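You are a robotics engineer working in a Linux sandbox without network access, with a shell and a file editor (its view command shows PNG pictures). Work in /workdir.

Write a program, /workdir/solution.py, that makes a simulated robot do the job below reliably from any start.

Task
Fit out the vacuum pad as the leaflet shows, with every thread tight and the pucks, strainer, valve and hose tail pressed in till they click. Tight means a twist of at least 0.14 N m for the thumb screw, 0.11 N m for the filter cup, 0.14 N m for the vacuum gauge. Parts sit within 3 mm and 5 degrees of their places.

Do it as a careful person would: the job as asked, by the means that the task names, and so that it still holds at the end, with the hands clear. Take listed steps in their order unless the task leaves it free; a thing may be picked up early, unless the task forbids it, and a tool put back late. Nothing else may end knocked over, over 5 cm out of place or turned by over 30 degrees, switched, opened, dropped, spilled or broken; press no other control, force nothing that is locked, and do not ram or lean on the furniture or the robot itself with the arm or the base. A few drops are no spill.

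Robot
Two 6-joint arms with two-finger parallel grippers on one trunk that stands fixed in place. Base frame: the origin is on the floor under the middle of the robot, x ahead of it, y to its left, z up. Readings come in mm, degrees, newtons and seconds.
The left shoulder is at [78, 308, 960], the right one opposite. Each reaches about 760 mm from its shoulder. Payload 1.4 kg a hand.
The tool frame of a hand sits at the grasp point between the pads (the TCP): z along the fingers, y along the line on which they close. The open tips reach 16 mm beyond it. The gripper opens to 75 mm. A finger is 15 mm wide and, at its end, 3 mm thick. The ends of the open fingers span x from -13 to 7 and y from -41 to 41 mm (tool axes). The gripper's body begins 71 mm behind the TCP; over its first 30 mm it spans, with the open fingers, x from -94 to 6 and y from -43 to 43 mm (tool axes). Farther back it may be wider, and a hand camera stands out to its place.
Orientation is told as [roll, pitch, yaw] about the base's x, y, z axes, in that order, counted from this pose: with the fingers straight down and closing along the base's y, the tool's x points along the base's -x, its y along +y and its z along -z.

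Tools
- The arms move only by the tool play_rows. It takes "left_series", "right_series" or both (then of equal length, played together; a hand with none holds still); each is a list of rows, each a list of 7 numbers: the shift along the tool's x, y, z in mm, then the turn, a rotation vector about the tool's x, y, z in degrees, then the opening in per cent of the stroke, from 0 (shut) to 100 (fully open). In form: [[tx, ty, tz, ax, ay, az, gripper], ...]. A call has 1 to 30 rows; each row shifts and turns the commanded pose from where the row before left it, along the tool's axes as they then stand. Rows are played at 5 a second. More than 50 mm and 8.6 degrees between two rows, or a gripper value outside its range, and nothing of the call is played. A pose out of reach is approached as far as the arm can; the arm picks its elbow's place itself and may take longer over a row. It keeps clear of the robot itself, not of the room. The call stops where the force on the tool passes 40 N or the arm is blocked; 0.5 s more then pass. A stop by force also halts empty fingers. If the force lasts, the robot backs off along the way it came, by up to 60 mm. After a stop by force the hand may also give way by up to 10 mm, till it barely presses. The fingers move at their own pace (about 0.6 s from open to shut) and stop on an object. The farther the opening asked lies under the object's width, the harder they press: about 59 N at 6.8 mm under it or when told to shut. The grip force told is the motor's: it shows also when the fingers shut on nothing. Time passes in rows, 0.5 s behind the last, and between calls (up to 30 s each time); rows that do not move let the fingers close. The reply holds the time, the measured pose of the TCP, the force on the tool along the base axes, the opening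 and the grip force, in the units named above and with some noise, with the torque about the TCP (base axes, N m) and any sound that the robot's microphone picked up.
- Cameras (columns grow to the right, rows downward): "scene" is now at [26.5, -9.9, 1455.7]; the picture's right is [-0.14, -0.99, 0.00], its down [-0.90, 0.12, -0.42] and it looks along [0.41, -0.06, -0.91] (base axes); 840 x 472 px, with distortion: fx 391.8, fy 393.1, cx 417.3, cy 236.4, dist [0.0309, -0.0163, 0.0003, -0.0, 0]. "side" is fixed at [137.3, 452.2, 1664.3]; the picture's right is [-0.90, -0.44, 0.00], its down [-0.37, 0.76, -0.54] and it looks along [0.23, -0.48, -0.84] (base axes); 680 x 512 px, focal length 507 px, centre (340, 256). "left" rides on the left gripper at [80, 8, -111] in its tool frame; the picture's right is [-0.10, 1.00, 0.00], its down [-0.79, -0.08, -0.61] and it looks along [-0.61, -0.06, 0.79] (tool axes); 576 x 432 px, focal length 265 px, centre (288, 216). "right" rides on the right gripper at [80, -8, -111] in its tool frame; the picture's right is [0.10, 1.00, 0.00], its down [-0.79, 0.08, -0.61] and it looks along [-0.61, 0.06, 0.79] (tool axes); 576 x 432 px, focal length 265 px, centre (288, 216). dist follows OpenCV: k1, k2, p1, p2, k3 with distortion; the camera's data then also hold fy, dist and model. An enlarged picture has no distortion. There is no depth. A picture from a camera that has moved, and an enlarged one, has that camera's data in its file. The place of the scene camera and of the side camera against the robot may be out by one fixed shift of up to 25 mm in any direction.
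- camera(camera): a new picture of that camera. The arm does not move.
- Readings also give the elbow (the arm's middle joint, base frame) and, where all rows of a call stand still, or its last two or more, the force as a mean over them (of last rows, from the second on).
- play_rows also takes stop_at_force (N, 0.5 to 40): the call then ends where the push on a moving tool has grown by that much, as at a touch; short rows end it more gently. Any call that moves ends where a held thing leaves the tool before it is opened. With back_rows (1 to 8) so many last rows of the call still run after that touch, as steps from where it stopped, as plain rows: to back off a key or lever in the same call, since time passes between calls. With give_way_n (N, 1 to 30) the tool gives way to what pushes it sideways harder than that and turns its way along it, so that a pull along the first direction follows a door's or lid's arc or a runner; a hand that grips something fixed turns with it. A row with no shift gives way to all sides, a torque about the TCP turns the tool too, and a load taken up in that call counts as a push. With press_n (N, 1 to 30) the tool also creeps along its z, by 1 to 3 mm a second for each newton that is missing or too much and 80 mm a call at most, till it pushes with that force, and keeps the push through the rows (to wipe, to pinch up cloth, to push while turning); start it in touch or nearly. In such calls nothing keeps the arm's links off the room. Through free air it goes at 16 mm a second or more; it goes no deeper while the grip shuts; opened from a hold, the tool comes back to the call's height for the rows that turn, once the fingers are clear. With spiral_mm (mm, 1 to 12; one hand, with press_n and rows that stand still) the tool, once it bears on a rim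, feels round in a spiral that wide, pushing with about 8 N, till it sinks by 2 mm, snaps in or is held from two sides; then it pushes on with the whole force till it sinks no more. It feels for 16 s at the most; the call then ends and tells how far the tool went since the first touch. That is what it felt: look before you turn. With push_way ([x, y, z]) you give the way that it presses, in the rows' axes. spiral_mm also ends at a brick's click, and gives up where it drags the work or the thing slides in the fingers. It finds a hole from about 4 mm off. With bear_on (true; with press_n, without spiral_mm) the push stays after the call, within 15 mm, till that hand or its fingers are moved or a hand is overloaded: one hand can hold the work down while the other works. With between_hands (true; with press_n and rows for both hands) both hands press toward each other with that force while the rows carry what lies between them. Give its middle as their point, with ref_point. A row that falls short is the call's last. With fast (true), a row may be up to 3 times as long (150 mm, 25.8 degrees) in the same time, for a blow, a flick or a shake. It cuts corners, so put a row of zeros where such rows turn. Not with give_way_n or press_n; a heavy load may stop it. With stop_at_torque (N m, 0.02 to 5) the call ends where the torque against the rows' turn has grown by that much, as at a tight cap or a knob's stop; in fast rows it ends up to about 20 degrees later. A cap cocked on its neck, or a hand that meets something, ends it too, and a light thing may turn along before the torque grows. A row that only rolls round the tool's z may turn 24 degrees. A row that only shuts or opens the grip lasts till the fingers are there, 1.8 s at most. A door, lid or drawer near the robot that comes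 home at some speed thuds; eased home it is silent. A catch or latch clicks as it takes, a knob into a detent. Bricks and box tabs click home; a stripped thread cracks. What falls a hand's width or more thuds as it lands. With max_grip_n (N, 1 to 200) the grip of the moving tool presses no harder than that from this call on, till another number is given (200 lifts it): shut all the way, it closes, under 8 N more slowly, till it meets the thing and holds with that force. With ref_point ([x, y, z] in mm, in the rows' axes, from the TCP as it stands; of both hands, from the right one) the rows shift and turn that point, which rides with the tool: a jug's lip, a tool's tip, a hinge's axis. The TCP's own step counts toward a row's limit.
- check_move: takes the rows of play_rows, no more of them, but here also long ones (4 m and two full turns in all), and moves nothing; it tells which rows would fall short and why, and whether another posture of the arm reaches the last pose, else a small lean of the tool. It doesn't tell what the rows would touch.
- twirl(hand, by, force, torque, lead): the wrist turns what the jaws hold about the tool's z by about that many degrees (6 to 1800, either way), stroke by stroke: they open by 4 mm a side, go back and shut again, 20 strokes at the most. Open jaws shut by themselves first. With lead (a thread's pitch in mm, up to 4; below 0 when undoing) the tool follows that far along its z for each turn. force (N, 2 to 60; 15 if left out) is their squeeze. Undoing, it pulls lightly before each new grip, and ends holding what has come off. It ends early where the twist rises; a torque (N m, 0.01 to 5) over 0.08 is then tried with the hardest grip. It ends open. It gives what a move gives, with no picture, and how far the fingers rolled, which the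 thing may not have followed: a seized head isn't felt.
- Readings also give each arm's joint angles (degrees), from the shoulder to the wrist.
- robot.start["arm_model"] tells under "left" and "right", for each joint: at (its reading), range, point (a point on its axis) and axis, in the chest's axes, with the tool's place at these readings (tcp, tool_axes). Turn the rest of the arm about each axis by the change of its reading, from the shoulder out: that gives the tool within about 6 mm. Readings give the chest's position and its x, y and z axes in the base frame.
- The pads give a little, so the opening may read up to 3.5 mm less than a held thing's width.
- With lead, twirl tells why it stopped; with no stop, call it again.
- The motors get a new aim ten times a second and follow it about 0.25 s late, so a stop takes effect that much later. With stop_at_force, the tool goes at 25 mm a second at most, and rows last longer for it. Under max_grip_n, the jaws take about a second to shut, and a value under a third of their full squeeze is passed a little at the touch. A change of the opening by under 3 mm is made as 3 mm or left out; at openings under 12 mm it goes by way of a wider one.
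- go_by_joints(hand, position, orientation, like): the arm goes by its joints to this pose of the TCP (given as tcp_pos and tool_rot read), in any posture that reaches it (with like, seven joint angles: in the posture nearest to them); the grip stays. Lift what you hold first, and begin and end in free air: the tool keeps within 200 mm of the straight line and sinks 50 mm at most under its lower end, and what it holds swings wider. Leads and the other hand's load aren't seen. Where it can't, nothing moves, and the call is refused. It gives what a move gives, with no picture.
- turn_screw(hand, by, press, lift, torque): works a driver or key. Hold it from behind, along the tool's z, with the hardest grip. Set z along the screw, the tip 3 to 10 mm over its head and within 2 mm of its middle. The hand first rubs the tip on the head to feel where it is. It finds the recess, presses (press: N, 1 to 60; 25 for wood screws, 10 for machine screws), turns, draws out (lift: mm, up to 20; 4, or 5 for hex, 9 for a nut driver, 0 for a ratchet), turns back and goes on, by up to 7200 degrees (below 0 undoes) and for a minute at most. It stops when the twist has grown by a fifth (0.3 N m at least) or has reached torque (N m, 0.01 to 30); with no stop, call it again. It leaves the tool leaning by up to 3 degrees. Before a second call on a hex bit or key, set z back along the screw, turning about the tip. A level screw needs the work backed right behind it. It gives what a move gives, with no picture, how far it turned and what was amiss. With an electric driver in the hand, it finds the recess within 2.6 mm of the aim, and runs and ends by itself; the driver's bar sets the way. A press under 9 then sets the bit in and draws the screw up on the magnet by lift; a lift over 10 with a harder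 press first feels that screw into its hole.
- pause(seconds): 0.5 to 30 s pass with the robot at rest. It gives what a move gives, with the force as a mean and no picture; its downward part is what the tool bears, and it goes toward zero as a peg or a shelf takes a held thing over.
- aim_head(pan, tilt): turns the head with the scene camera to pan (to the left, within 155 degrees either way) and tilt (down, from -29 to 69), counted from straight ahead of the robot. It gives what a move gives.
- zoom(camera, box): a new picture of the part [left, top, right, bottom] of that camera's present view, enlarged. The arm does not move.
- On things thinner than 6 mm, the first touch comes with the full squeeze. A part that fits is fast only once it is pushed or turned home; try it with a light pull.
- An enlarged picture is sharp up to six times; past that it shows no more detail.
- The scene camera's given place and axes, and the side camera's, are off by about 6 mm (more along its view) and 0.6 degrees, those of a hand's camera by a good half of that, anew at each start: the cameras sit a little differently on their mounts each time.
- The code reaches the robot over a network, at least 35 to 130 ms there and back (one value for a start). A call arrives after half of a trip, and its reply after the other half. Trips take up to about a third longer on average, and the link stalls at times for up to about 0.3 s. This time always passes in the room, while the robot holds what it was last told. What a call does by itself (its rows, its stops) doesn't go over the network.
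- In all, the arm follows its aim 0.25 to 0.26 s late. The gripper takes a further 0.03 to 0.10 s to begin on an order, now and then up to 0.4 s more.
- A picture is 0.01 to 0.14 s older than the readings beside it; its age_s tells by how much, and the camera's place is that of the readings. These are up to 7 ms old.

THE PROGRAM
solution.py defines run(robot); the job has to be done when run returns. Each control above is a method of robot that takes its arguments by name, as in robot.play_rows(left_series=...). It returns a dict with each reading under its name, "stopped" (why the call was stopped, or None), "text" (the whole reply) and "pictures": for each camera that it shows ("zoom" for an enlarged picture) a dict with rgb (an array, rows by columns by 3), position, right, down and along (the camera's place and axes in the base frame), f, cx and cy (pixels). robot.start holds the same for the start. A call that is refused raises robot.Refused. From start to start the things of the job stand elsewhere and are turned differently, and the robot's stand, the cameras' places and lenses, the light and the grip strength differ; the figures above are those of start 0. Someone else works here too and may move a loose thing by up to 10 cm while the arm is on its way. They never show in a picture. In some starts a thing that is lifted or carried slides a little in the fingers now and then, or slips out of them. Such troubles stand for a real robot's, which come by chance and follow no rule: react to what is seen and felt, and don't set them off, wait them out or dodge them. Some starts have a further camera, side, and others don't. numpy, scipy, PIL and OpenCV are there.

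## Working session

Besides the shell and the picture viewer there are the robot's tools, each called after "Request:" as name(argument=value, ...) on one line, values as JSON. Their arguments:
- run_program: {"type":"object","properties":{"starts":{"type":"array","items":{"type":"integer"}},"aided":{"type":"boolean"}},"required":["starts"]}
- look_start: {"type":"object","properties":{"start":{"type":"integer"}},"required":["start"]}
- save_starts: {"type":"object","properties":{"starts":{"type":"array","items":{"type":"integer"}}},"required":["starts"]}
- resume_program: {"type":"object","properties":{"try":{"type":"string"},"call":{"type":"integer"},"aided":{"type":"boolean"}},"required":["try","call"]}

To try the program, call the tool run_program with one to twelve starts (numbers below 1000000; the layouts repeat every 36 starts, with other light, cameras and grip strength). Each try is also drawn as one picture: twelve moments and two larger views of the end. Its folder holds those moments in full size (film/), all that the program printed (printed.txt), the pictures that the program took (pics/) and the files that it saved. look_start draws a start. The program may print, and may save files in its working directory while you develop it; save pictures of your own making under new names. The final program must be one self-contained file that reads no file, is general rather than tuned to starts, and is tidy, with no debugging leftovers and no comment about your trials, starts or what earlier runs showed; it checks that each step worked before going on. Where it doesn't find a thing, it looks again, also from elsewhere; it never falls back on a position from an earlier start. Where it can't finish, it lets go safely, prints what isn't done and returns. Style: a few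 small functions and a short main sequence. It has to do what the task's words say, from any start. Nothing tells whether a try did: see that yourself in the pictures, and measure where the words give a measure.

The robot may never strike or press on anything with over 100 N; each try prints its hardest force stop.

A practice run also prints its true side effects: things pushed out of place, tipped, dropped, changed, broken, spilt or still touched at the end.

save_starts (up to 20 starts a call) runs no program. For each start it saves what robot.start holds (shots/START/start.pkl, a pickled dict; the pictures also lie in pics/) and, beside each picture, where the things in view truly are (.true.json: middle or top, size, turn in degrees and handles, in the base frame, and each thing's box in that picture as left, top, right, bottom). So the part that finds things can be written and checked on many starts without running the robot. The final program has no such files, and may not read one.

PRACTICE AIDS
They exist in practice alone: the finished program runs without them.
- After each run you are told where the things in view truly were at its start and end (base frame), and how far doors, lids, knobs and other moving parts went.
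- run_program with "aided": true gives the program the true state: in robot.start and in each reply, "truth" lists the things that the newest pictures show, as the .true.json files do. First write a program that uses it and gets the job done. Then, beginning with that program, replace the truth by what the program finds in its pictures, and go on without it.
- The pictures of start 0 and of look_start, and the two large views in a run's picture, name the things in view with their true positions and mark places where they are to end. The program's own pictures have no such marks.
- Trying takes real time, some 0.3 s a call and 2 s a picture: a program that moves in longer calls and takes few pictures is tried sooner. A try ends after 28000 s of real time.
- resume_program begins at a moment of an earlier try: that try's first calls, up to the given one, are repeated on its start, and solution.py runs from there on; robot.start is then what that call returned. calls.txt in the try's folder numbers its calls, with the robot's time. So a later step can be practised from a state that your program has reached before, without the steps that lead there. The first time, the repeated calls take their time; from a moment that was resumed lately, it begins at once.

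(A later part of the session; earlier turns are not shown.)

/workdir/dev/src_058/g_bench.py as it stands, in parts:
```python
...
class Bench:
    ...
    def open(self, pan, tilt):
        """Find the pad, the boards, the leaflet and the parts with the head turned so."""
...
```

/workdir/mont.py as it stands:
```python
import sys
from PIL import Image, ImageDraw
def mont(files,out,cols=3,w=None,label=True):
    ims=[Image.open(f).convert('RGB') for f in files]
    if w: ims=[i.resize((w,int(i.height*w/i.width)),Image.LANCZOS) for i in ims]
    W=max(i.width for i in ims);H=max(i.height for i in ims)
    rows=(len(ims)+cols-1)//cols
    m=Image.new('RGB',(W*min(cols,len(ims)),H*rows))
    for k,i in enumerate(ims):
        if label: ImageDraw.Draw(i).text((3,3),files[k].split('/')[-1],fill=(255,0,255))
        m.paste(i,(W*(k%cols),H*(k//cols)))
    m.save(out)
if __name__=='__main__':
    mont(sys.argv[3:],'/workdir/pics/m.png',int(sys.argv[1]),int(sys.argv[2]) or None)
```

```bash
cd /workdir; for s in 28 13 12 9; do echo == $s; wc -l runs/059_start$s/mon.txt; grep CHANGE runs/059_start$s/mon.txt | cut -c1-260 | head -60; done
```

```text
== 28
529 runs/059_start28/mon.txt
4 1204.2 fit_part>peck_in>dip>follow [1.5, 0.3, 1.0] [0.0, 0.7, 1.4]  CHANGE shor[[0, 0, 0, 0, 0], [0, 0, 0, 1, 0]]
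5 1205.4 fit_part>peck_in>dip>follow [0.4, 0.8, 0.2] [0.1, -0.8, 2.2]  CHANGE shor[[0, 0, 0, 0, 0], [0, 0, 0, 1, 0]]
6 1207.7 fit_part>peck_in>dip>follow [1.4, 0.9, 0.5] [-0.3, 0.6, 2.0]  CHANGE shor[[0, 0, 0, 0, 0], [0, 0, 0, -1, 0]]
7 1208.9 fit_part>peck_in>dip>follow [0.8, -0.3, 0.8] [-0.5, 0.8, 3.4]  CHANGE shor[[0, 0, 0, 0, 0], [0, 0, 0, 1, 0]]
8 1210.0 fit_part>peck_in>line>follow [0.2, 0.3, 0.1] [-1.0, -0.8, 0.1]  CHANGE shor[[0, 0, 0, 0, 0], [0, 0, 0, -1, 0]]
18 1224.3 press_home>poke>line>follow [-0.2, -0.1, 0.1] [-0.4, 0.8, 3.1]  CHANGE shor[[0, 0, 0, 0, 0], [0, 0, 0, 1, 0]]
20 1226.8 press_home>poke>press>follow [-0.3, 0.7, 0.2] [1.2, 1.3, 7.7]  CHANGE shor[[0, 0, 0, 0, 0], [0, 0, 0, -360, 0]]
22 1229.3 press_home>poke>press>follow [1.1, -0.2, 0.2] [1.3, 1.2, 16.0]  CHANGE shor[[0, 0, 0, 0, 0], [0, 0, 0, 1, 0]]
24 1231.8 press_home>poke>press>follow [0.3, 0.0, 0.1] [0.2, 0.2, 7.5]  CHANGE long[[0, 0, 0, 0, 0], [0, 0, 0, 0, -1]] shor[[0, 0, 0, 0, 0], [0, 0, 0, 359, 0]]
25 1232.6 press_home>poke>line>follow [-0.9, 0.1, -0.5] [-0.8, 0.8, -1.1]  CHANGE shor[[0, 0, 0, 0, 0], [0, 0, 0, -1, 0]]
33 1270.2 fit_part>peck_in>line>follow [0.0, 0.3, -0.1] [-0.4, -0.1, 2.9]  CHANGE vacu[[0, -1, 0, 1, 0]] long[[0, 0, 0, 0, 0], [0, -1, 0, 0, -1]] shor[[0, 0, 0, 0, 0], [1, 0, 0, 1, 0]]
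34 1271.3 fit_part>peck_in>stir>follow [0.2, 0.2, 0.2] [0.9, 1.4, 5.4]  CHANGE shor[[0, 0, 0, 0, 0], [0, 0, 0, -360, 0]]
36 1275.8 fit_part>peck_in>stir>follow [0.7, 0.7, 0.6] [-2.3, -0.8, 1.7]  CHANGE shor[[0, 0, 0, 0, 0], [0, 0, 0, 359, 0]]
37 1278.0 fit_part>peck_in>stir>follow [0.0, 0.9, 0.2] [-3.3, 0.6, 2.4]  CHANGE shor[[0, 0, 0, 0, 0], [0, 0, 0, 1, 0]]
39 1281.3 fit_part>peck_in>stir>follow [0.2, 0.6, 0.3] [-0.6, -1.5, 3.5]  CHANGE shor[[0, 0, 0, 0, 0], [0, 0, 0, -1, 0]]
50 1297.8 screw_home>twist>stroke>follow [0.2, -0.1, 0.2] [0.0, -1.4, 3.0]  CHANGE long[[0, 0, 0, 0, 0], [0, 0, 0, 0, -1]]
51 1298.6 screw_home>twist>stroke>follow [0.3, 1.1, 0.3] [0.9, -0.6, 1.2]  CHANGE shor[[0, 0, 0, 0, 0], [0, 0, 0, 1, 0]]
52 1299.5 screw_home>twist>stroke>follow [-0.1, 0.6, -0.4] [0.4, -0.8, 1.5]  CHANGE vacu[[0, 0, 0, -1, 0]] shor[[0, 0, 0, 0, 0], [0, 0, 0, -1, 0]]
57 1304.0 screw_home>twist>stroke>follow [0.8, 0.4, 0.3] [2.7, 0.7, 3.6]  CHANGE shor[[0, 0, 0, 0, 0], [0, 0, 0, 1, 0]]
58 1304.9 screw_home>twist>stroke>follow [0.1, 0.6, -0.1] [-1.0, -0.7, 0.6]  CHANGE shor[[0, 0, 0, 0, 0], [0, 0, 0, -1, 0]]
62 1311.4 fit_part>screw_home>twist>grip [0.4, 0.3, -1.1] [1.9, 0.4, -0.4]  CHANGE long[[0, 0, 0, 0, 0], [0, 0, -1, 0, 0]]
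64 1313.1 screw_home>twist>stroke>follow [-0.9, 0.1, -0.4] [0.8, -1.0, 1.4]  CHANGE shor[[0, 0, 0, 0, 0], [0, 0, 0, 1, 0]]
65 1314.1 screw_home>twist>stroke>follow [-0.1, 0.1, 0.0] [-1.0, -2.9, 3.0]  CHANGE long[[0, 0, 0, 0, 0], [0, 0, 0, 0, -1]] shor[[0, 0, 0, 0, 0], [0, 0, 0, -1, 0]]
69 1317.4 screw_home>twist>stroke>follow [-0.4, -0.1, -0.3] [1.8, 0.9, 2.5]  CHANGE shor[[0, 0, 0, 0, 0], [0, 0, 0, 1, 0]]
70 1318.3 screw_home>twist>stroke>follow [-0.3, -0.6, -0.2] [0.5, 0.4, 0.6]  CHANGE shor[[0, 0, 0, 0, 0], [0, 0, 0, -1, 0]]
71 1319.1 screw_home>twist>stroke>follow [1.3, -0.6, -0.5] [2.1, 1.9, 2.5]  CHANGE shor[[0, 0, 0, 0, 0], [0, 0, 0, 1, 0]]
72 1320.0 screw_home>twist>stroke>follow [0.3, 0.2, -0.9] [2.9, 0.7, 1.9]  CHANGE shor[[0, 0, 0, 0, 0], [0, 0, 0, -1, 0]]
80 1329.7 screw_home>twist>stroke>follow [-0.6, -0.1, 0.3] [-1.3, -2.8, 2.5]  CHANGE long[[0, 0, 0, 0, 0], [0, 0, 0, 0, -1]]
93 1344.1 screw_home>twist>stroke>follow [0.8, 0.2, 0.4] [1.3, 0.1, 2.3]  CHANGE long[[0, 0, 0, 0, 0], [0, 0, 0, 0, -1]]
95 1345.9 screw_home>twist>stroke>follow [-0.2, 0.4, -0.1] [3.0, 3.1, 1.8]  CHANGE shor[[0, 0, 0, 0, 0], [0, 0, 0, 1, 0]]
96 1346.8 screw_home>twist>stroke>follow [-0.2, 0.0, 0.7] [2.1, 0.3, 2.1]  CHANGE shor[[0, 0, 0, 0, 0], [0, 0, 0, -1, 0]]
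105 1357.6 screw_home>twist>stroke>follow [1.0, -0.9, 0.3] [-0.1, -0.3, 1.0]  CHANGE long[[0, 0, 0, 0, 0], [0, 0, 0, 0, -1]]
110 1361.8 screw_home>twist>stroke>follow [0.8, 0.3, 0.5] [-1.1, -1.6, 0.4]  CHANGE shor[[0, 0, 0, 0, 0], [0, 0, 0, 1, 0]]
111 1362.6 screw_home>twist>stroke>follow [-1.1, -0.1, -0.1] [2.0, -1.0, 3.0]  CHANGE shor[[0, 0, 0, 0, 0], [0, 0, 0, -360, 0]]
127 1383.2 screw_home>twist>stroke>follow [-0.1, -0.6, 0.4] [-0.8, -0.8, 3.4]  CHANGE shor[[0, 0, 0, 0, 0], [0, 0, 0, 1, 0]]
128 1384.0 screw_home>twist>let_go>follow [0.0, 0.0, 0.7] [0.5, 0.6, 1.0]  CHANGE shor[[0, 0, 0, 0, 0], [0, 0, 0, -1, 0]]
140 1402.3 cycle>twist>stroke>follow [0.9, -0.6, -0.9] [-0.8, 1.4, -0.1]  CHANGE shor[[0, 0, 0, 0, 0], [0, 0, 0, 1, 0]]
141 1403.2 cycle>twist>stroke>follow [-0.2, -0.8, 0.4] [1.1, 1.4, 3.3]  CHANGE shor[[0, 0, 0, 0, 0], [0, 0, 0, 1, 0]]
142 1404.0 cycle>twist>stroke>follow [0.9, 0.4, -0.4] [-1.7, 1.3, 0.1]  CHANGE shor[[0, 0, 0, 0, 0], [0, 0, 0, -1, 0]]
144 1406.0 cycle>twist>stroke>follow [0.2, -0.1, -0.7] [0.3, 0.2, -0.2]  CHANGE shor[[0, 0, 0, 0, 0], [0, 0, 0, -1, 0]]
145 1407.0 cycle>twist>stroke>follow [1.5, 0.6, 0.2] [1.0, 2.4, 1.9]  CHANGE shor[[0, 0, 0, 0, 0], [0, 0, 0, 1, 0]]
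147 1408.7 cycle>twist>stroke>follow [-0.6, 0.2, -0.1] [1.0, 2.0, 1.3]  CHANGE shor[[0, 0, 0, 0, 0], [0, 0, 0, -1, 0]]
148 1409.6 cycle>twist>stroke>follow [-0.4, -0.2, 0.3] [1.0, 2.1, 1.4]  CHANGE shor[[0, 0, 0, 0, 0], [0, 0, 0, 1, 0]]
150 1411.8 cycle>twist [0.2, -0.5, -0.1] [0.0, 1.1, 0.9]  CHANGE shor[[0, 0, 0, 0, 0], [0, 0, 0, -1, 0]]
154 1418.0 cycle>twist>stroke>follow [-0.6, 1.4, -0.1] [-3.2, -1.1, 0.7]  CHANGE shor[[0, 0, 0, 0, 0], [0, 0, 0, 1, 0]]
156 1419.7 cycle>twist>stroke>follow [0.0, -0.2, 0.2] [-1.3, -0.8, 0.1]  CHANGE shor[[0, 0, 0, 0, 0], [0, 0, 0, -1, 0]]
159 1422.3 cycle>twist>stroke>follow [0.6, -0.3, -0.5] [0.7, 2.0, 2.5]  CHANGE shor[[0, 0, 0, 0, 0], [0, 0, 0, 1, 0]]
160 1423.1 cycle>twist>stroke>follow [-0.4, -0.3, -0.7] [-0.6, 0.2, 1.1]  CHANGE shor[[0, 0, 0, 0, 0], [0, 0, 0, -1, 0]]
161 1424.0 cycle>twist>stroke>follow [-0.1, 0.2, 0.0] [1.2, 2.2, -0.3]  CHANGE shor[[0, 0, 0, 0, 0], [0, 0, 0, 1, 0]]
163 1425.9 cycle>twist [0.5, -0.5, -0.2] [0.5, 0.1, -0.5]  CHANGE shor[[0, 0, 0, 0, 0], [0, 0, 0, -1, 0]]
166 1431.3 cycle>twist>stroke>follow [-0.1, -0.9, -1.1] [-2.1, -0.4, -0.7]  CHANGE shor[[0, 0, 0, 0, 0], [0, 0, 0, 1, 0]]
169 1434.0 cycle>twist>stroke>follow [0.1, 0.3, 0.0] [-1.7, -1.3, -0.1]  CHANGE shor[[0, 0, 0, 0, 0], [0, 0, 0, -1, 0]]
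171 1435.9 cycle>twist>stroke>follow [0.0, 0.4, 1.1] [-0.4, 0.7, 0.9]  CHANGE shor[[0, 0, 0, 0, 0], [0, 0, 0, 1, 0]]
176 1440.6 cycle>twist [-0.3, 0.5, -0.1] [1.3, 0.9, 0.0]  CHANGE shor[[0, 0, 0, 0, 0], [0, 0, 0, -1, 0]]
179 1445.9 cycle>twist>stroke>follow [-0.1, -0.4, 0.0] [-0.3, 1.1, 0.0]  CHANGE shor[[0, 0, 0, 0, 0], [0, 0, 0, 1, 0]]
184 1450.5 cycle>twist>stroke>follow [0.4, 0.0, -0.1] [-0.2, -0.2, -0.1]  CHANGE shor[[0, 0, 0, 0, 0], [0, 0, 0, -1, 0]]
185 1451.3 cycle>twist>stroke>follow [-0.4, -0.1, 0.0] [-0.2, 2.1, 1.6]  CHANGE shor[[0, 0, 0, 0, 0], [0, 0, 0, 1, 0]]
186 1452.2 cycle>twist>stroke>follow [-0.1, -0.7, 0.2] [-0.8, 1.0, -0.1]  CHANGE long[[0, 0, 0, 0, 0], [0, 0, 0, 0, -1]] shor[[0, 0, 0, 0, 0], [0, 0, 0, 359, 0]]
187 1453.0 cycle>twist>stroke>follow [0.0, -0.1, 0.3] [-0.4, 0.7, 0.9]  CHANGE shor[[0, 0, 0, 0, 0], [0, 0, 0, -360, 0]]
188 1453.9 cycle>twist>stroke>follow [0.6, -1.2, 0.2] [0.0, 0.1, 1.2]  CHANGE shor[[0, 0, 0, 0, 0], [0, 0, 0, 359, 0]]
== 13
527 runs/059_start13/mon.txt
16 1077.2 press_home>poke>line>follow [0.6, -0.6, -0.2] [0.1, 0.1, 6.0]  CHANGE long[[1, -2, 3, 0, -49], [0, 0, 0, 0, 0]] shor[[0, 1, 2, -1, -25], [0, 0, 0, 0, 0]]
22 1085.9 press_home>poke>press>follow [-0.4, -0.4, 0.7] [-0.5, 0.1, 6.3]  CHANGE long[[0, 0, 0, 0, -1], [0, 0, 0, 0, 0]]
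31 1121.4 fit_part>peck_in>line>follow [-0.5, -0.3, 0.7] [1.6, 0.5, 2.6]  CHANGE vacu[[-1, 0, 0, 0, 0]]
53 1157.0 screw_home>twist>stroke>follow [-0.7, -0.5, -0.3] [0.8, -0.6, 0.7]  CHANGE shor[[0, 0, 0, 0, 1], [0, 0, 0, 0, 0]]
125 1249.3 fit_part>screw_home>twist>grip [-1.0, 0.3, -0.7] [1.3, 1.4, -0.7]  CHANGE long[[-2, -19, 0, 181, -123], [0, 0, 0, 0, 0]] shor[[0, 0, 0, 0, 0], [0, -5, 0, 0, 0]]
126 1250.3 screw_home>twist>stroke>follow [0.4, 0.1, -0.8] [0.0, -1.5, 1.7]  CHANGE long[[0, 0, 0, 0, 4], [0, 0, 0, 0, 0]]
140 1271.7 cycle>twist>stroke>follow [0.6, 0.3, 0.3] [-3.3, -0.6, 0.9]  CHANGE long[[-1, 0, 0, 0, 0], [0, 0, 0, 0, 0]]
216 1365.1 cycle>twist>stroke>follow [0.3, 0.6, 1.2] [2.7, 0.6, 4.2]  CHANGE shor[[0, 0, 0, 1, 0], [0, 0, 0, 0, 0]]
267 1436.0 cycle>twist>stroke>follow [-0.7, 0.2, -0.8] [-1.1, -0.4, 0.4]  CHANGE shor[[0, 0, 0, 0, 1], [0, 0, 0, 0, 0]]
280 1452.0 cycle>twist>stroke>follow [-0.1, 0.0, 0.5] [-0.6, 1.1, -0.1]  CHANGE shor[[0, 0, 0, 0, 0], [0, -3, 0, 0, 0]]
311 1488.5 cycle>twist>stroke>follow [-0.3, -0.4, -0.5] [1.3, 1.9, 2.8]  CHANGE long[[-1, 0, 0, 0, 0], [0, 0, 0, 0, 0]]
316 1493.7 cycle>twist>let_go>follow [0.1, -0.2, -0.4] [1.0, 0.0, -0.1]  CHANGE long[[0, 0, -1, 0, 0], [0, 0, 0, 0, 0]]
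396 1624.9 fit_part>peck_in>dip>follow [-0.5, 0.0, -0.6] [-0.3, 0.7, 1.7]  CHANGE long[[0, 0, 0, 0, 0], [0, -1, 0, 0, 0]]
457 1709.7 fit_part>screw_home>twist>follow [-0.1, 0.5, -0.2] [1.0, 1.3, 0.2]  CHANGE long[[-1, 0, 0, 0, 0], [0, 0, 0, 0, 0]]
== 12
229 runs/059_start12/mon.txt
14 1039.5 rub>follow [-2.3, 2.0, 7.0] [-0.1, 0.4, -0.4]  CHANGE vacu[[0, -1, 0, 0, 0]]
164 1371.4 haul>grip [0.9, -0.3, 1.2] [0.5, 0.2, 0.3]  CHANGE shor[[1, 0, 0, 0, 0], [1, 0, 0, 0, 0]]
167 1374.6 haul>grip [1.4, 0.3, 0.7] [0.6, 0.6, 1.1]  CHANGE vacu[[0, 1, 0, 0, 0]]
180 1390.2 haul>line>follow [0.4, -0.1, 0.1] [-6.4, -1.5, -1.3]  CHANGE vacu[[17, -2, 0, -3, 0]] long[[24, -1, 0, -3, 0], [17, -1, 0, -3, 0]] shor[[20, 4, 0, -3, 0], [20, -4, 0, 357, 0]]
181 1394.5 haul>line>follow [0.6, 1.4, 0.9] [8.2, 0.7, 0.8]  CHANGE vacu[[-26, 3, 0, 4, 0]] long[[-34, 2, 0, 3, 0], [-26, 2, 0, 3, 0]] shor[[-29, -4, 0, 4, 0], [-30, 6, 0, -357, 0]]
182 1397.3 haul>line>follow [0.3, 0.4, 0.4] [-4.5, -7.9, 0.1]  CHANGE vacu[[1, 14, 0, -1, 0]] long[[3, 14, 0, 0, 0], [2, 14, 0, 0, 0]] shor[[2, 15, 0, -1, 0], [2, 13, 0, 360, 0]]
183 1401.4 haul>line>follow [0.5, 0.7, -0.7] [-1.9, 8.7, 2.3]  CHANGE vacu[[3, -27, 0, 1, 0]] long[[0, -27, 0, 1, 0], [3, -27, 0, 1, 0]] shor[[1, -28, 0, 1, 0], [2, -25, 0, -359, 0]]
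187 1409.7 haul>line>follow [-0.6, 0.9, 0.0] [-7.9, -2.3, -0.2]  CHANGE vacu[[21, 5, 0, -4, 0]] long[[28, 5, 0, -4, 0], [20, 6, 0, -4, 0]] shor[[25, 11, 0, -4, 0], [24, 0, 0, 356, 0]]
188 1414.1 haul>line>follow [0.0, -0.1, 0.4] [9.0, 0.4, 1.7]  CHANGE vacu[[-22, 2, 0, 3, 0]] long[[-27, 1, 0, 3, 0], [-21, 1, 0, 3, 0]] shor[[-25, -3, 0, 3, 0], [-24, 5, 0, -357, 0]]
189 1417.0 haul>line>follow [-0.4, -0.8, 0.2] [-2.9, -9.8, 0.1]  CHANGE vacu[[2, 20, 0, -1, 0]] long[[4, 21, 0, -1, 0], [1, 20, 0, -1, 0]] shor[[3, 22, 0, -1, 0], [3, 18, 0, 359, 0]]
190 1421.3 haul>line>follow [-0.1, 0.5, 0.3] [0.6, 9.1, 0.7]  CHANGE vacu[[1, -30, 0, 1, 0]] long[[-1, -30, 0, 1, 0], [1, -30, 0, 1, 0]] shor[[0, -31, 0, 1, 0], [-1, -28, 0, -359, 0]]
194 1429.3 haul>line>follow [-0.5, 0.0, 0.1] [-8.9, -2.9, 0.4]  CHANGE vacu[[20, 4, 0, -3, 0]] long[[26, 4, 0, -3, 0], [20, 5, 0, -3, 0]] shor[[23, 8, 0, -3, 0], [23, 0, 0, 357, 0]]
195 1433.3 haul>line>follow [-0.1, -0.5, 0.1] [8.5, -0.8, 1.7]  CHANGE vacu[[-24, 2, 0, 4, 0]] long[[-30, 1, 0, 4, 0], [-23, 1, 0, 3, 0]] shor[[-27, -4, 0, 4, 0], [-26, 5, 0, -357, 0]]
196 1436.6 haul>line>follow [0.7, 0.3, -0.4] [-4.2, -9.9, 0.2]  CHANGE vacu[[3, 26, 0, -2, 0]] long[[5, 27, 0, -2, 0], [2, 27, 0, -1, 0]] shor[[4, 29, 0, -2, 0], [4, 25, 0, 358, 0]]
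197 1441.3 haul>line>follow [0.8, 0.4, 0.2] [-0.2, 10.3, 1.1]  CHANGE vacu[[1, -33, 0, 1, 0]] long[[-1, -33, 0, 1, 0], [1, -34, 0, 1, 0]] shor[[0, -33, 0, 1, 0], [-1, -31, 0, 2, 0]]
201 1449.8 haul>line>follow [-0.2, -0.6, -0.2] [-8.2, -1.2, 1.9]  CHANGE vacu[[20, 3, 0, -3, 0]] long[[26, 3, 0, -3, 0], [20, 4, 0, -3, 0]] shor[[24, 7, 0, -3, 0], [24, -1, 0, -3, 0]]
202 1453.9 haul>line>follow [0.3, 0.5, 0.4] [7.4, 0.1, 1.1]  CHANGE vacu[[-24, 2, 0, 3, 0]] long[[-30, 1, 0, 3, 0], [-23, 1, 0, 3, 0]] shor[[-27, -3, 0, 3, 0], [-27, 5, 0, 3, 0]]
203 1457.2 haul>line>follow [0.6, 0.9, 0.6] [-2.9, -8.3, 0.8]  CHANGE vacu[[2, 22, 0, -1, 0]] long[[5, 23, 0, -1, 0], [2, 23, 0, -1, 0]] shor[[3, 24, 0, -1, 0], [4, 21, 0, -2, 0]]
204 1461.4 haul>line>follow [0.9, -0.6, 0.6] [-0.6, 9.9, 1.0]  CHANGE vacu[[2, -27, 0, 0, 0]] long[[1, -27, 0, 0, 0], [1, -28, 0, 0, 0]] shor[[1, -27, 0, 0, 0], [0, -25, 0, 1, 0]]
207 1466.4 haul>grip [-0.2, 0.3, -0.2] [-3.1, -2.2, 1.0]  CHANGE long[[0, 0, 0, 0, 0], [1, 0, 0, 0, 0]]
208 1469.1 haul>line>follow [1.1, -0.6, -0.8] [-0.2, -1.0, -0.4]  CHANGE vacu[[23, 4, 0, -3, 0]] long[[28, 4, 0, -3, 0], [21, 5, 0, -3, 0]] shor[[26, 9, 0, -3, 0], [26, -1, 0, -3, 0]]
211 1481.3 haul>line>follow [0.4, -0.4, -0.5] [-5.7, -7.1, 2.3]  CHANGE long[[2, 2, 1, 0, 11], [0, 0, 0, 0, 0]]
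212 1488.0 haul>line>follow [-0.1, -0.4, 0.2] [-2.7, 4.6, 4.2]  CHANGE long[[0, -1, -1, -1, -11], [1, -1, 0, 0, 0]]
214 1495.1 haul>line>follow [0.1, -0.3, 0.1] [0.1, -0.8, 4.0]  CHANGE long[[0, 0, 0, 0, 0], [0, 1, 0, 0, 0]]
219 1508.9 haul>line>follow [0.6, -0.8, -0.4] [2.9, -1.3, 3.3]  CHANGE long[[0, 0, 0, 0, 0], [-1, 0, 0, 0, 0]] shor[[-1, 0, 1, 0, 1], [0, 0, 0, 0, 0]]
220 1514.4 haul>line>follow [-1.0, -0.3, -1.1] [-2.9, -3.2, -0.5]  CHANGE long[[0, 7, 4, -3, 90], [0, 0, 0, 0, 0]] shor[[0, 1, -1, 0, -1], [0, 1, 0, 0, 0]]
222 1524.6 haul>line>follow [0.6, 0.5, -0.4] [1.4, 4.9, 2.6]  CHANGE long[[0, 0, 0, -27, 0], [0, 0, 1, 0, 0]] shor[[0, 0, 0, 0, 0], [0, -1, 0, 0, 0]]
223 1531.3 haul>line>follow [-0.3, 0.3, -0.3] [-1.7, -1.0, 0.3]  CHANGE long[[0, 0, 0, 27, 0], [0, 0, -1, 0, 0]]
== 9
228 runs/059_start9/mon.txt
27 1195.4 rub>follow [-0.1, 0.6, -0.7] [-3.1, 0.0, 14.3]  CHANGE long[[1, 0, 0, 0, 0], [0, 0, 0, 0, 0]]
169 1508.2 haul>grip [-0.1, 0.0, -0.2] [-0.4, -0.4, 0.5]  CHANGE long[[-1, 0, 0, 0, 0], [0, 0, 0, 0, 0]] shor[[0, 0, 0, 0, 0], [0, -1, 0, 0, 0]]
173 1513.5 haul>line>follow [1.0, 0.0, 0.5] [-8.6, -2.7, -1.4]  CHANGE vacu[[15, 1, 0, -2, 0]] long[[19, 2, 0, -2, 0], [14, 2, 0, -2, 0]] shor[[17, 4, 0, -2, 0], [16, -1, 0, -2, 0]]
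174 1517.8 haul>line>follow [0.2, 0.8, 0.7] [7.9, 0.8, -0.1]  CHANGE vacu[[-27, -1, 0, 4, 0]] long[[-34, -3, 0, 4, 0], [-25, -1, 0, 4, 0]] shor[[-30, -7, 0, -356, 0], [-30, 3, 0, -357, 0]]
175 1521.2 haul>line>follow [0.5, 0.9, -0.8] [-3.8, -9.5, 1.0]  CHANGE vacu[[1, 13, 0, -1, 0]] long[[3, 13, 0, -1, 0], [1, 12, 0, -1, 0]] shor[[2, 14, 0, -1, 0], [3, 11, 0, -1, 0]]
176 1525.5 haul>line>follow [1.2, -0.5, 0.6] [-0.5, 9.1, 1.9]  CHANGE vacu[[3, -25, 0, 1, 0]] long[[1, -25, 0, 1, 0], [3, -24, 0, 1, 0]] shor[[2, -26, 0, 1, 0], [1, -23, 0, 2, 0]]
179 1531.3 haul>grip [0.1, 0.4, 0.0] [-2.0, -1.8, 0.9]  CHANGE long[[0, 1, 0, 0, 0], [0, 0, 0, 0, 0]]
180 1534.5 haul>line>follow [-0.2, 0.5, 0.3] [1.0, 1.3, -0.6]  CHANGE vacu[[20, 4, 0, -4, 0]] long[[25, 4, 0, -4, 0], [19, 5, 0, -4, 0]] shor[[22, 9, 0, 356, 0], [22, 1, 0, 356, 0]]
182 1544.1 haul>line>follow [0.1, 0.7, 0.0] [3.1, 0.9, 4.7]  CHANGE shor[[-1, 0, 2, 0, 15], [0, 0, 0, 0, 0]]
183 1550.1 haul>line>follow [1.1, -0.2, 1.3] [-1.1, -0.9, -0.2]  CHANGE long[[2, 24, -13, 181, 180], [0, 0, 0, 0, 0]] shor[[0, 0, 0, 1, 5], [1, 0, 0, 0, 0]]
185 1560.6 haul>line>follow [0.6, 0.0, 0.7] [-0.1, 4.5, 2.8]  CHANGE long[[0, 0, 0, 0, 0], [0, -3, 2, 0, 26]] shor[[0, 0, 0, 0, 0], [0, -1, 0, 0, 0]]
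186 1567.0 haul>line>follow [-1.0, 0.1, 0.3] [-0.2, -0.7, 0.3]  CHANGE long[[0, 0, 0, 0, 0], [0, 1, 0, 1, -6]]
194 1596.8 haul>line>follow [0.0, 0.2, 0.3] [-1.1, 4.1, 3.4]  CHANGE long[[0, 0, 0, 0, 0], [0, -1, 1, -1, 12]]
195 1603.2 haul>line>follow [0.5, -0.2, 0.7] [0.0, -1.0, 0.7]  CHANGE long[[0, 0, 0, 0, 0], [0, 1, -1, 1, -11]]
200 1617.6 haul>line>follow [-0.8, 0.3, 0.1] [2.3, -0.7, 1.1]  CHANGE shor[[-1, 0, 0, -1, 2], [0, 0, 0, 0, 0]]
201 1623.8 haul>line>follow [0.0, 0.5, 0.8] [-1.5, -1.3, -0.3]  CHANGE shor[[2, 0, -2, 1, -22], [0, 0, 0, 0, 0]]
203 1634.5 haul>line>follow [0.3, 0.3, 0.1] [-1.3, 4.2, 1.9]  CHANGE long[[0, 0, 0, 0, 0], [0, 0, 0, -1, -4]] shor[[0, 0, 0, 0, 0], [-1, 0, 0, 0, 0]]
204 1640.7 haul>line>follow [0.5, 0.7, 0.3] [-1.2, -1.6, -0.3]  CHANGE long[[0, 0, 0, 0, 0], [0, 1, -2, 1, -17]]
212 1670.2 haul>line>follow [-0.6, 0.3, 0.0] [0.0, 2.5, 1.9]  CHANGE long[[0, 0, 0, 0, 0], [0, -2, 3, -1, 27]]
213 1676.5 haul>line>follow [0.0, -0.3, -0.1] [0.5, -1.6, 1.7]  CHANGE long[[0, 0, 0, 0, 0], [0, 1, -1, 0, -7]]
221 1706.5 haul>line>follow [0.7, -0.4, -0.2] [0.2, 4.3, 2.0]  CHANGE long[[0, 0, 0, 0, 0], [0, -1, 0, 0, 0]]
222 1712.7 haul>line>follow [0.2, 0.2, 0.2] [0.2, -0.8, 0.3]  CHANGE long[[0, 0, 0, 0, 0], [0, 2, -2, 1, -20]]
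```

```bash
cd /workdir; sed -n '1,32p;120,127p' runs/059_start13/mon.txt | cut -c1-150; python3 mont.py 3 630 runs/059_start13/mon/00{14,15,16}.jpg runs/059_start13/mon/0{124,125,126}.jpg; grep -n -A32 "===== 13" runs/059_start13/log.txt | cut -c1-120; grep -E "stands|measure (long|short)" runs/059_start13/log.txt
```

```text
1 1051.3 peck_in>arrive>travel>go [0.9, -0.5, 0.6] [-0.2, -0.9, -0.4]  
2 1052.7 peck_in>arrive>line>follow [-0.7, -0.6, 0.4] [-0.9, -0.6, 0.5]  
3 1055.3 fit_part>peck_in>dip>follow [-0.7, -0.8, 0.0] [0.8, 0.0, -0.5]  
4 1058.5 fit_part>peck_in>dip>follow [-0.2, -0.5, 0.1] [-0.1, -0.3, 0.5]  
5 1060.0 fit_part>peck_in>dip>follow [0.1, -0.8, -0.3] [-0.2, 0.8, -0.4]  
6 1061.1 fit_part>peck_in>line>follow [-0.7, 0.3, -0.1] [-0.1, 0.1, -0.5]  
7 1062.3 fit_part>peck_in>stir>follow [-0.3, -0.4, 0.4] [-0.9, -0.8, 0.3]  
8 1063.3 fit_part>let_go>follow [0.5, 0.1, -0.1] [-1.2, 0.1, -0.7]  
9 1064.5 fit_part>let_go>grip [-0.2, -0.1, 0.4] [-0.4, -0.3, 0.3]  
10 1065.7 fit_part>let_go>line>follow [-0.5, 0.2, -0.2] [-0.7, -0.7, -0.2]  
11 1067.1 fit_part>let_go>line>follow [-0.4, -0.4, -0.6] [-0.3, 0.1, -0.5]  
12 1070.6 press_home>poke>travel>go [0.6, -0.2, 0.8] [1.4, 0.5, 0.6]  
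13 1072.1 press_home>poke>line>follow [-0.2, -0.1, 0.0] [-0.6, 0.5, 0.1]  
14 1073.2 poke>settle>line>follow [-0.4, 0.4, -0.1] [-0.1, 0.3, 0.8]  
15 1075.0 poke>settle>line>follow [-0.1, -0.3, 1.0] [-1.4, -0.1, 1.2]  
16 1077.2 press_home>poke>line>follow [0.6, -0.6, -0.2] [0.1, 0.1, 6.0]  CHANGE long[[1, -2, 3, 0, -49], [0, 0, 0, 0, 0]] shor[[0, 1, 2, -1, -25], [0,
17 1078.6 press_home>poke>press>follow [0.7, 0.7, -0.2] [0.0, 0.8, 3.2]  
18 1080.2 press_home>poke>press>follow [0.3, 0.9, 0.3] [-0.5, 0.7, 7.0]  
19 1081.6 press_home>poke>press>follow [-0.5, -0.2, 0.2] [-1.5, 0.4, 11.4]  
20 1083.0 press_home>poke>press>follow [-0.4, 0.0, -0.2] [-0.2, 0.9, 15.0]  
21 1084.3 press_home>poke>press>follow [-0.7, -0.2, -0.1] [1.9, 0.8, 20.6]  
22 1085.9 press_home>poke>press>follow [-0.4, -0.4, 0.7] [-0.5, 0.1, 6.3]  CHANGE long[[0, 0, 0, 0, -1], [0, 0, 0, 0, 0]]
23 1086.8 press_home>poke>line>follow [0.3, 0.0, 0.2] [0.1, 0.4, -0.4]  
24 1088.0 press_home>poke>line>follow [0.3, 0.1, -1.2] [-0.4, -0.1, -0.6]  
25 1089.2 fit_part>press_home>poke>grip [0.2, -0.4, -0.1] [-0.6, -1.1, -1.6]  
26 1110.3 peck_in>arrive>travel>go [-0.2, 0.4, -0.5] [-0.8, -0.3, -1.0]  
27 1111.5 peck_in>arrive>line>follow [-1.2, -0.4, -0.1] [0.4, -0.2, 0.5]  
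28 1114.2 fit_part>peck_in>dip>follow [-0.8, 1.3, -0.1] [-0.1, 0.0, 1.1]  
29 1117.3 fit_part>peck_in>dip>follow [0.9, -0.1, 0.1] [0.1, 0.3, 0.2]  
30 1118.7 fit_part>peck_in>dip>follow [-0.8, -0.2, 0.7] [-0.7, -0.8, 0.8]  
31 1121.4 fit_part>peck_in>line>follow [-0.5, -0.3, 0.7] [1.6, 0.5, 2.6]  CHANGE vacu[[-1, 0, 0, 0, 0]]
32 1122.6 fit_part>peck_in>stir>follow [-0.2, -0.2, 0.1] [-0.7, -1.5, 3.6]  
120 1242.4 fit_part>screw_home>twist>follow [-1.1, 0.2, -0.3] [0.7, -0.2, 0.1]  
121 1243.9 fit_part>screw_home>twist>grip [-0.2, -0.8, -0.1] [1.3, 0.1, 0.3]  
122 1244.9 screw_home>twist>stroke>follow [0.3, 0.1, -0.2] [-0.9, -0.9, 1.8]  
123 1246.1 fit_part>screw_home>twist [-0.5, 0.1, -0.9] [-1.9, -1.0, 1.6]  
124 1247.7 fit_part>screw_home>twist>follow [0.1, 0.0, -0.2] [0.6, 0.6, -0.9]  
125 1249.3 fit_part>screw_home>twist>grip [-1.0, 0.3, -0.7] [1.3, 1.4, -0.7]  CHANGE long[[-2, -19, 0, 181, -123], [0, 0, 0, 0, 0]] shor[[0, 0, 0, 0, 
126 1250.3 screw_home>twist>stroke>follow [0.4, 0.1, -0.8] [0.0, -1.5, 1.7]  CHANGE long[[0, 0, 0, 0, 4], [0, 0, 0, 0, 0]]
127 1251.3 screw_home>twist>let_go>follow [1.1, 1.1, -0.6] [-1.2, -0.2, 1.2]  
411:===== 13 cartridge 1029.2
412- rest/free 0.83 0.83 1.52 [0.7 0.  0.5]
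413-   #48 inspect
414- seen cartridge 0.83 10.39 [-1.2 -1.7 -0. ] 0.01
415-take cartridge right 2.37 2.0 tilt 0.01 18.0 34.0
416-   #49 hover
417- seen cartridge 0.81 10.37 [ 2.2 -0.  -0. ] 0.22
418-  settle [ 0.3 -0.5  0.3]
419- grip 16.9 [ 0.5 -0.2  0.3  0.1  0.2 -0.2]
420- lifted 13.9 [-0.2, -0.6, -1.5]
421- held 0.47 [ 0.2 -0.5  0.1 -0.  -0.   0. ]
422-arrive cartridge 0.38 tilt 0.24
423- work manifold 0.76 [ 1.2 -0.9  0.  -0.1  0.1 -0.3]
424- held 0.74 [-0.  0.  0. -0. -0.  0.]
425-   #50 aim
426-  dry [ 0.3  0.9 15.1  0.1 -0.1  0.1]
427- work manifold 0.77 [-0.1  0.9 -0.1 -0.1  0.1  0.1]
428- held 0.76 [-0. -0. -0. -0. -0. -0.]
429-   #51 aim
430-  peck [0. 0.] [ 0.9 -0.4 -4.9] 0.5
431-  sank [ 0.4 -0.3  2.4  0.  -0.   0.1] -0.4
432-   stir [ 0.1 -0.3 -2.1] 0.3
433-  down [ 0.7 -1.1 -0.5  0.1 -0.2 -0. ] 0.3
434- work manifold 0.78 [-0.2 -0.8  0.3 -0.1  0.1  0. ]
435-measure cartridge 0.83 [-0.3 -0.6  0.7  0.2 -0.4  0. ]
436-   TRUE cartridge [ -28.5 -109.5   25. ] -35.0 0
437-   #52 measure
438- work manifold 0.77 [ 0.7 -0.9 -0.8 -0.1 -0.  -0.1]
439-  settle [-0.7 -0.5  0.6]
440-  poke 4.0 [0.0, 0.8, 3.2] [0.4 0.4 2.2]
441-  poke 8.0 [-0.5, 0.7, 7.0] [ 0.7 -0.3  1.9]
442-  poke 12.0 [-1.5, 0.4, 11.4] [0.3 0.1 1.4]
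443-  poke 16.0 [-0.2, 0.9, 15.0] [ 0.6 -0.2  1. ]
measure long strip 0.88 [-0.3 -0.6  0.7  0.  -0.5 -0.1]
stands long strip [2.7 1.3 2.5]
measure long strip 0.75 [ 0.8 -0.4  0.6  0.  -0.1 -0. ]
stands long strip [1.5 0.8 2. ]
measure short strip 0.85 [ 0.9 -0.9 -0.1  0.1  0.1  0.1]
stands short strip [ 0.4 -0.3  0.9]
measure short strip 0.8 [-0.7  0.4  0.  -0.   0.3  0. ]
stands short strip [1.9 0.9 2.6]
stands cartridge [2.]
stands hose tail [0.9]
```

View /workdir/pics/m.png

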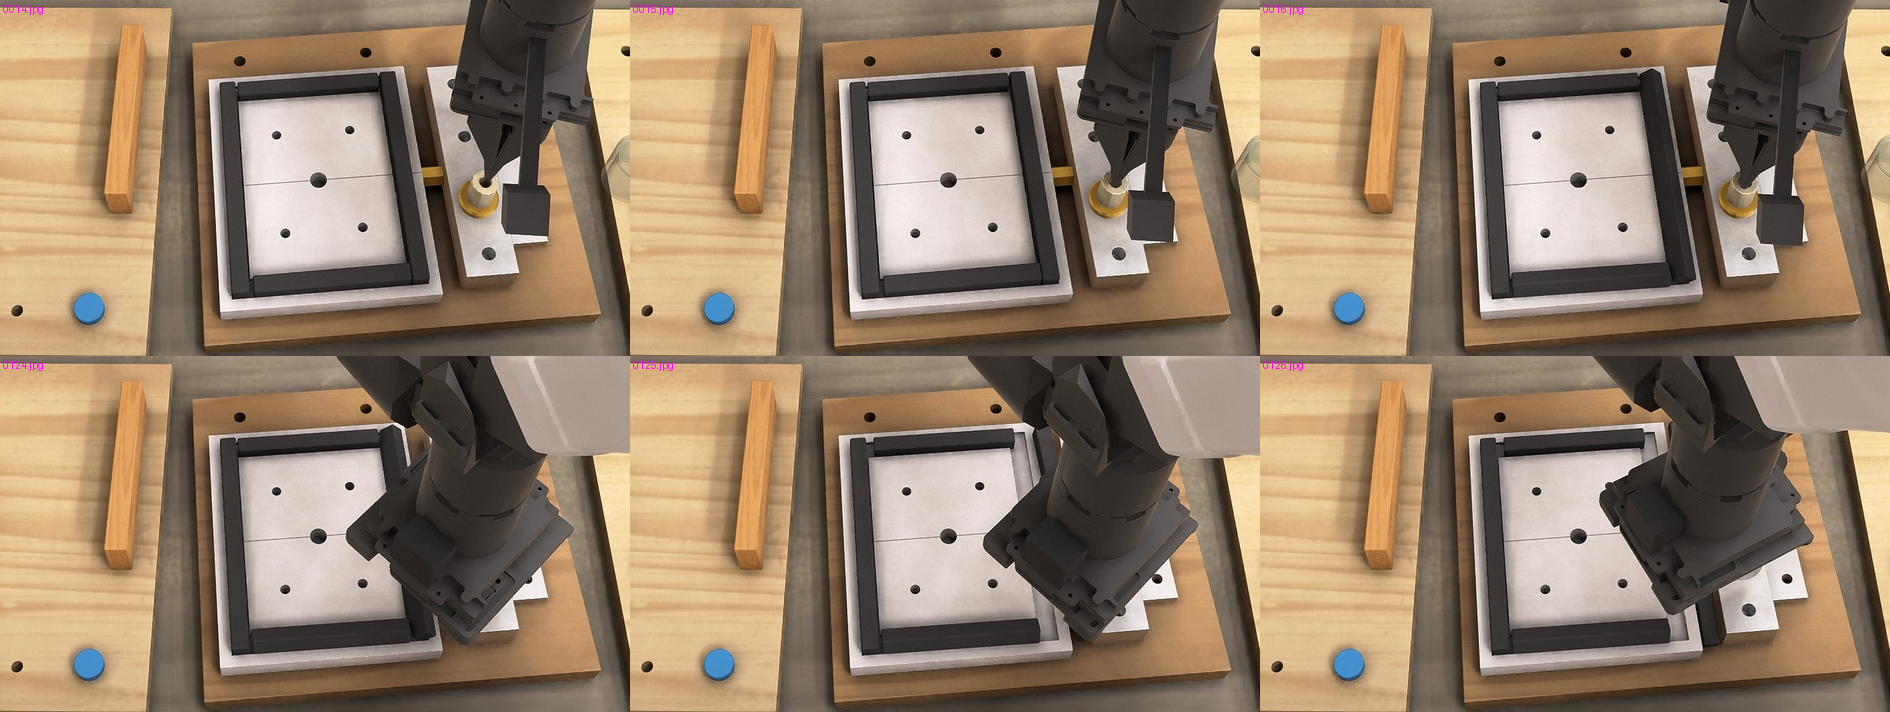

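```bash
cd /workdir; python3 mont.py 2 840 runs/059_start13/mon/0001.jpg runs/059_start28/mon/0001.jpg runs/059_start12/mon/0001.jpg runs/059_start9/mon/0001.jpg; python3 - <<'E'
import re
for l in open('/workdir/runs/059_start28/mon.txt'):
    if 'CHANGE' in l:
        v=[int(x) for x in re.findall(r'-?\d+',l.split('CHANGE')[1])]
        if any(1<abs(x)<350 for x in v) or any(v[k] for k in range(len(v)) if k%5<3): print(l[:250].strip())
E
grep -E "=====|stands|measure (long|short)|TROUBLE" runs/059_start28/log.txt
```

```text
33 1270.2 fit_part>peck_in>line>follow [0.0, 0.3, -0.1] [-0.4, -0.1, 2.9]  CHANGE vacu[[0, -1, 0, 1, 0]] long[[0, 0, 0, 0, 0], [0, -1, 0, 0, -1]] shor[[0, 0, 0, 0, 0], [1, 0, 0, 1, 0]]
62 1311.4 fit_part>screw_home>twist>grip [0.4, 0.3, -1.1] [1.9, 0.4, -0.4]  CHANGE long[[0, 0, 0, 0, 0], [0, 0, -1, 0, 0]]
311 1594.9 cycle>twist>stroke>follow [0.6, 0.4, 0.6] [-2.6, -1.2, -0.3]  CHANGE shor[[0, 0, 0, 0, 0], [0, 0, 0, -2, 0]]
358 1646.3 cycle>twist>stroke>follow [-0.3, 0.3, -0.2] [-0.4, -1.2, 1.8]  CHANGE shor[[0, 0, 0, 0, 0], [-1, 0, 0, 1, 0]]
360 1648.0 cycle>twist>stroke>follow [0.4, 0.4, -0.6] [-1.3, -1.2, 0.3]  CHANGE shor[[0, 0, 0, 0, 0], [1, 0, 0, 360, 0]]
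362 1649.7 cycle>twist>stroke>follow [-0.6, 0.9, 0.2] [2.1, 0.6, 2.0]  CHANGE shor[[0, 0, 0, 0, 0], [-1, 0, 0, -1, 0]]
365 1652.2 cycle>twist [-0.5, 0.2, -0.5] [1.0, 1.5, 0.5]  CHANGE shor[[0, 0, 0, 0, 0], [1, 0, 0, -1, 0]]
367 1656.9 cycle>twist>grip [-0.4, -0.1, -0.2] [2.6, 1.9, -0.3]  CHANGE shor[[0, 0, 0, 0, 0], [-1, 0, 0, 1, 0]]
===== clear
===== draw
===== 0 manifold 154.2
TROUBLE the manifold had to be shoved 198.9
TROUBLE the manifold's nipple does not find its hole 328.8
===== 1 screw 396.8
===== 8 long strip 586.9
measure long strip 0.8 [ 0.2 -0.1  0.6  0.   0.3 -0.1]
stands long strip [2.2 0.8 2.1]
===== 9 long strip 688.3
measure long strip 0.8 [ 0.2  0.2  0.8  0.  -0.1 -0. ]
stands long strip [ 0.4 -0.4  0.3]
===== 10 short strip 781.0
TROUBLE the short strip is not where it was 789.6
TROUBLE the short strip does not go into the groove 954.9
measure short strip 0.84 [-0.  -0.8 -0.   0.   0.4  0.1]
stands short strip [ 0.9 -0.5  0.6]
===== 11 short strip 1078.5
measure short strip 0.77 [-1.  -0.6 -0.1  0.  -0.2 -0.4]
stands short strip [2.2 1.4 2.7]
===== 13 cartridge 1168.0
stands cartridge [0.2]
===== 14 cup 1234.9
===== 15 gauge 1685.9
===== 16 hose tail 1848.6
stands hose tail [0.5]
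```

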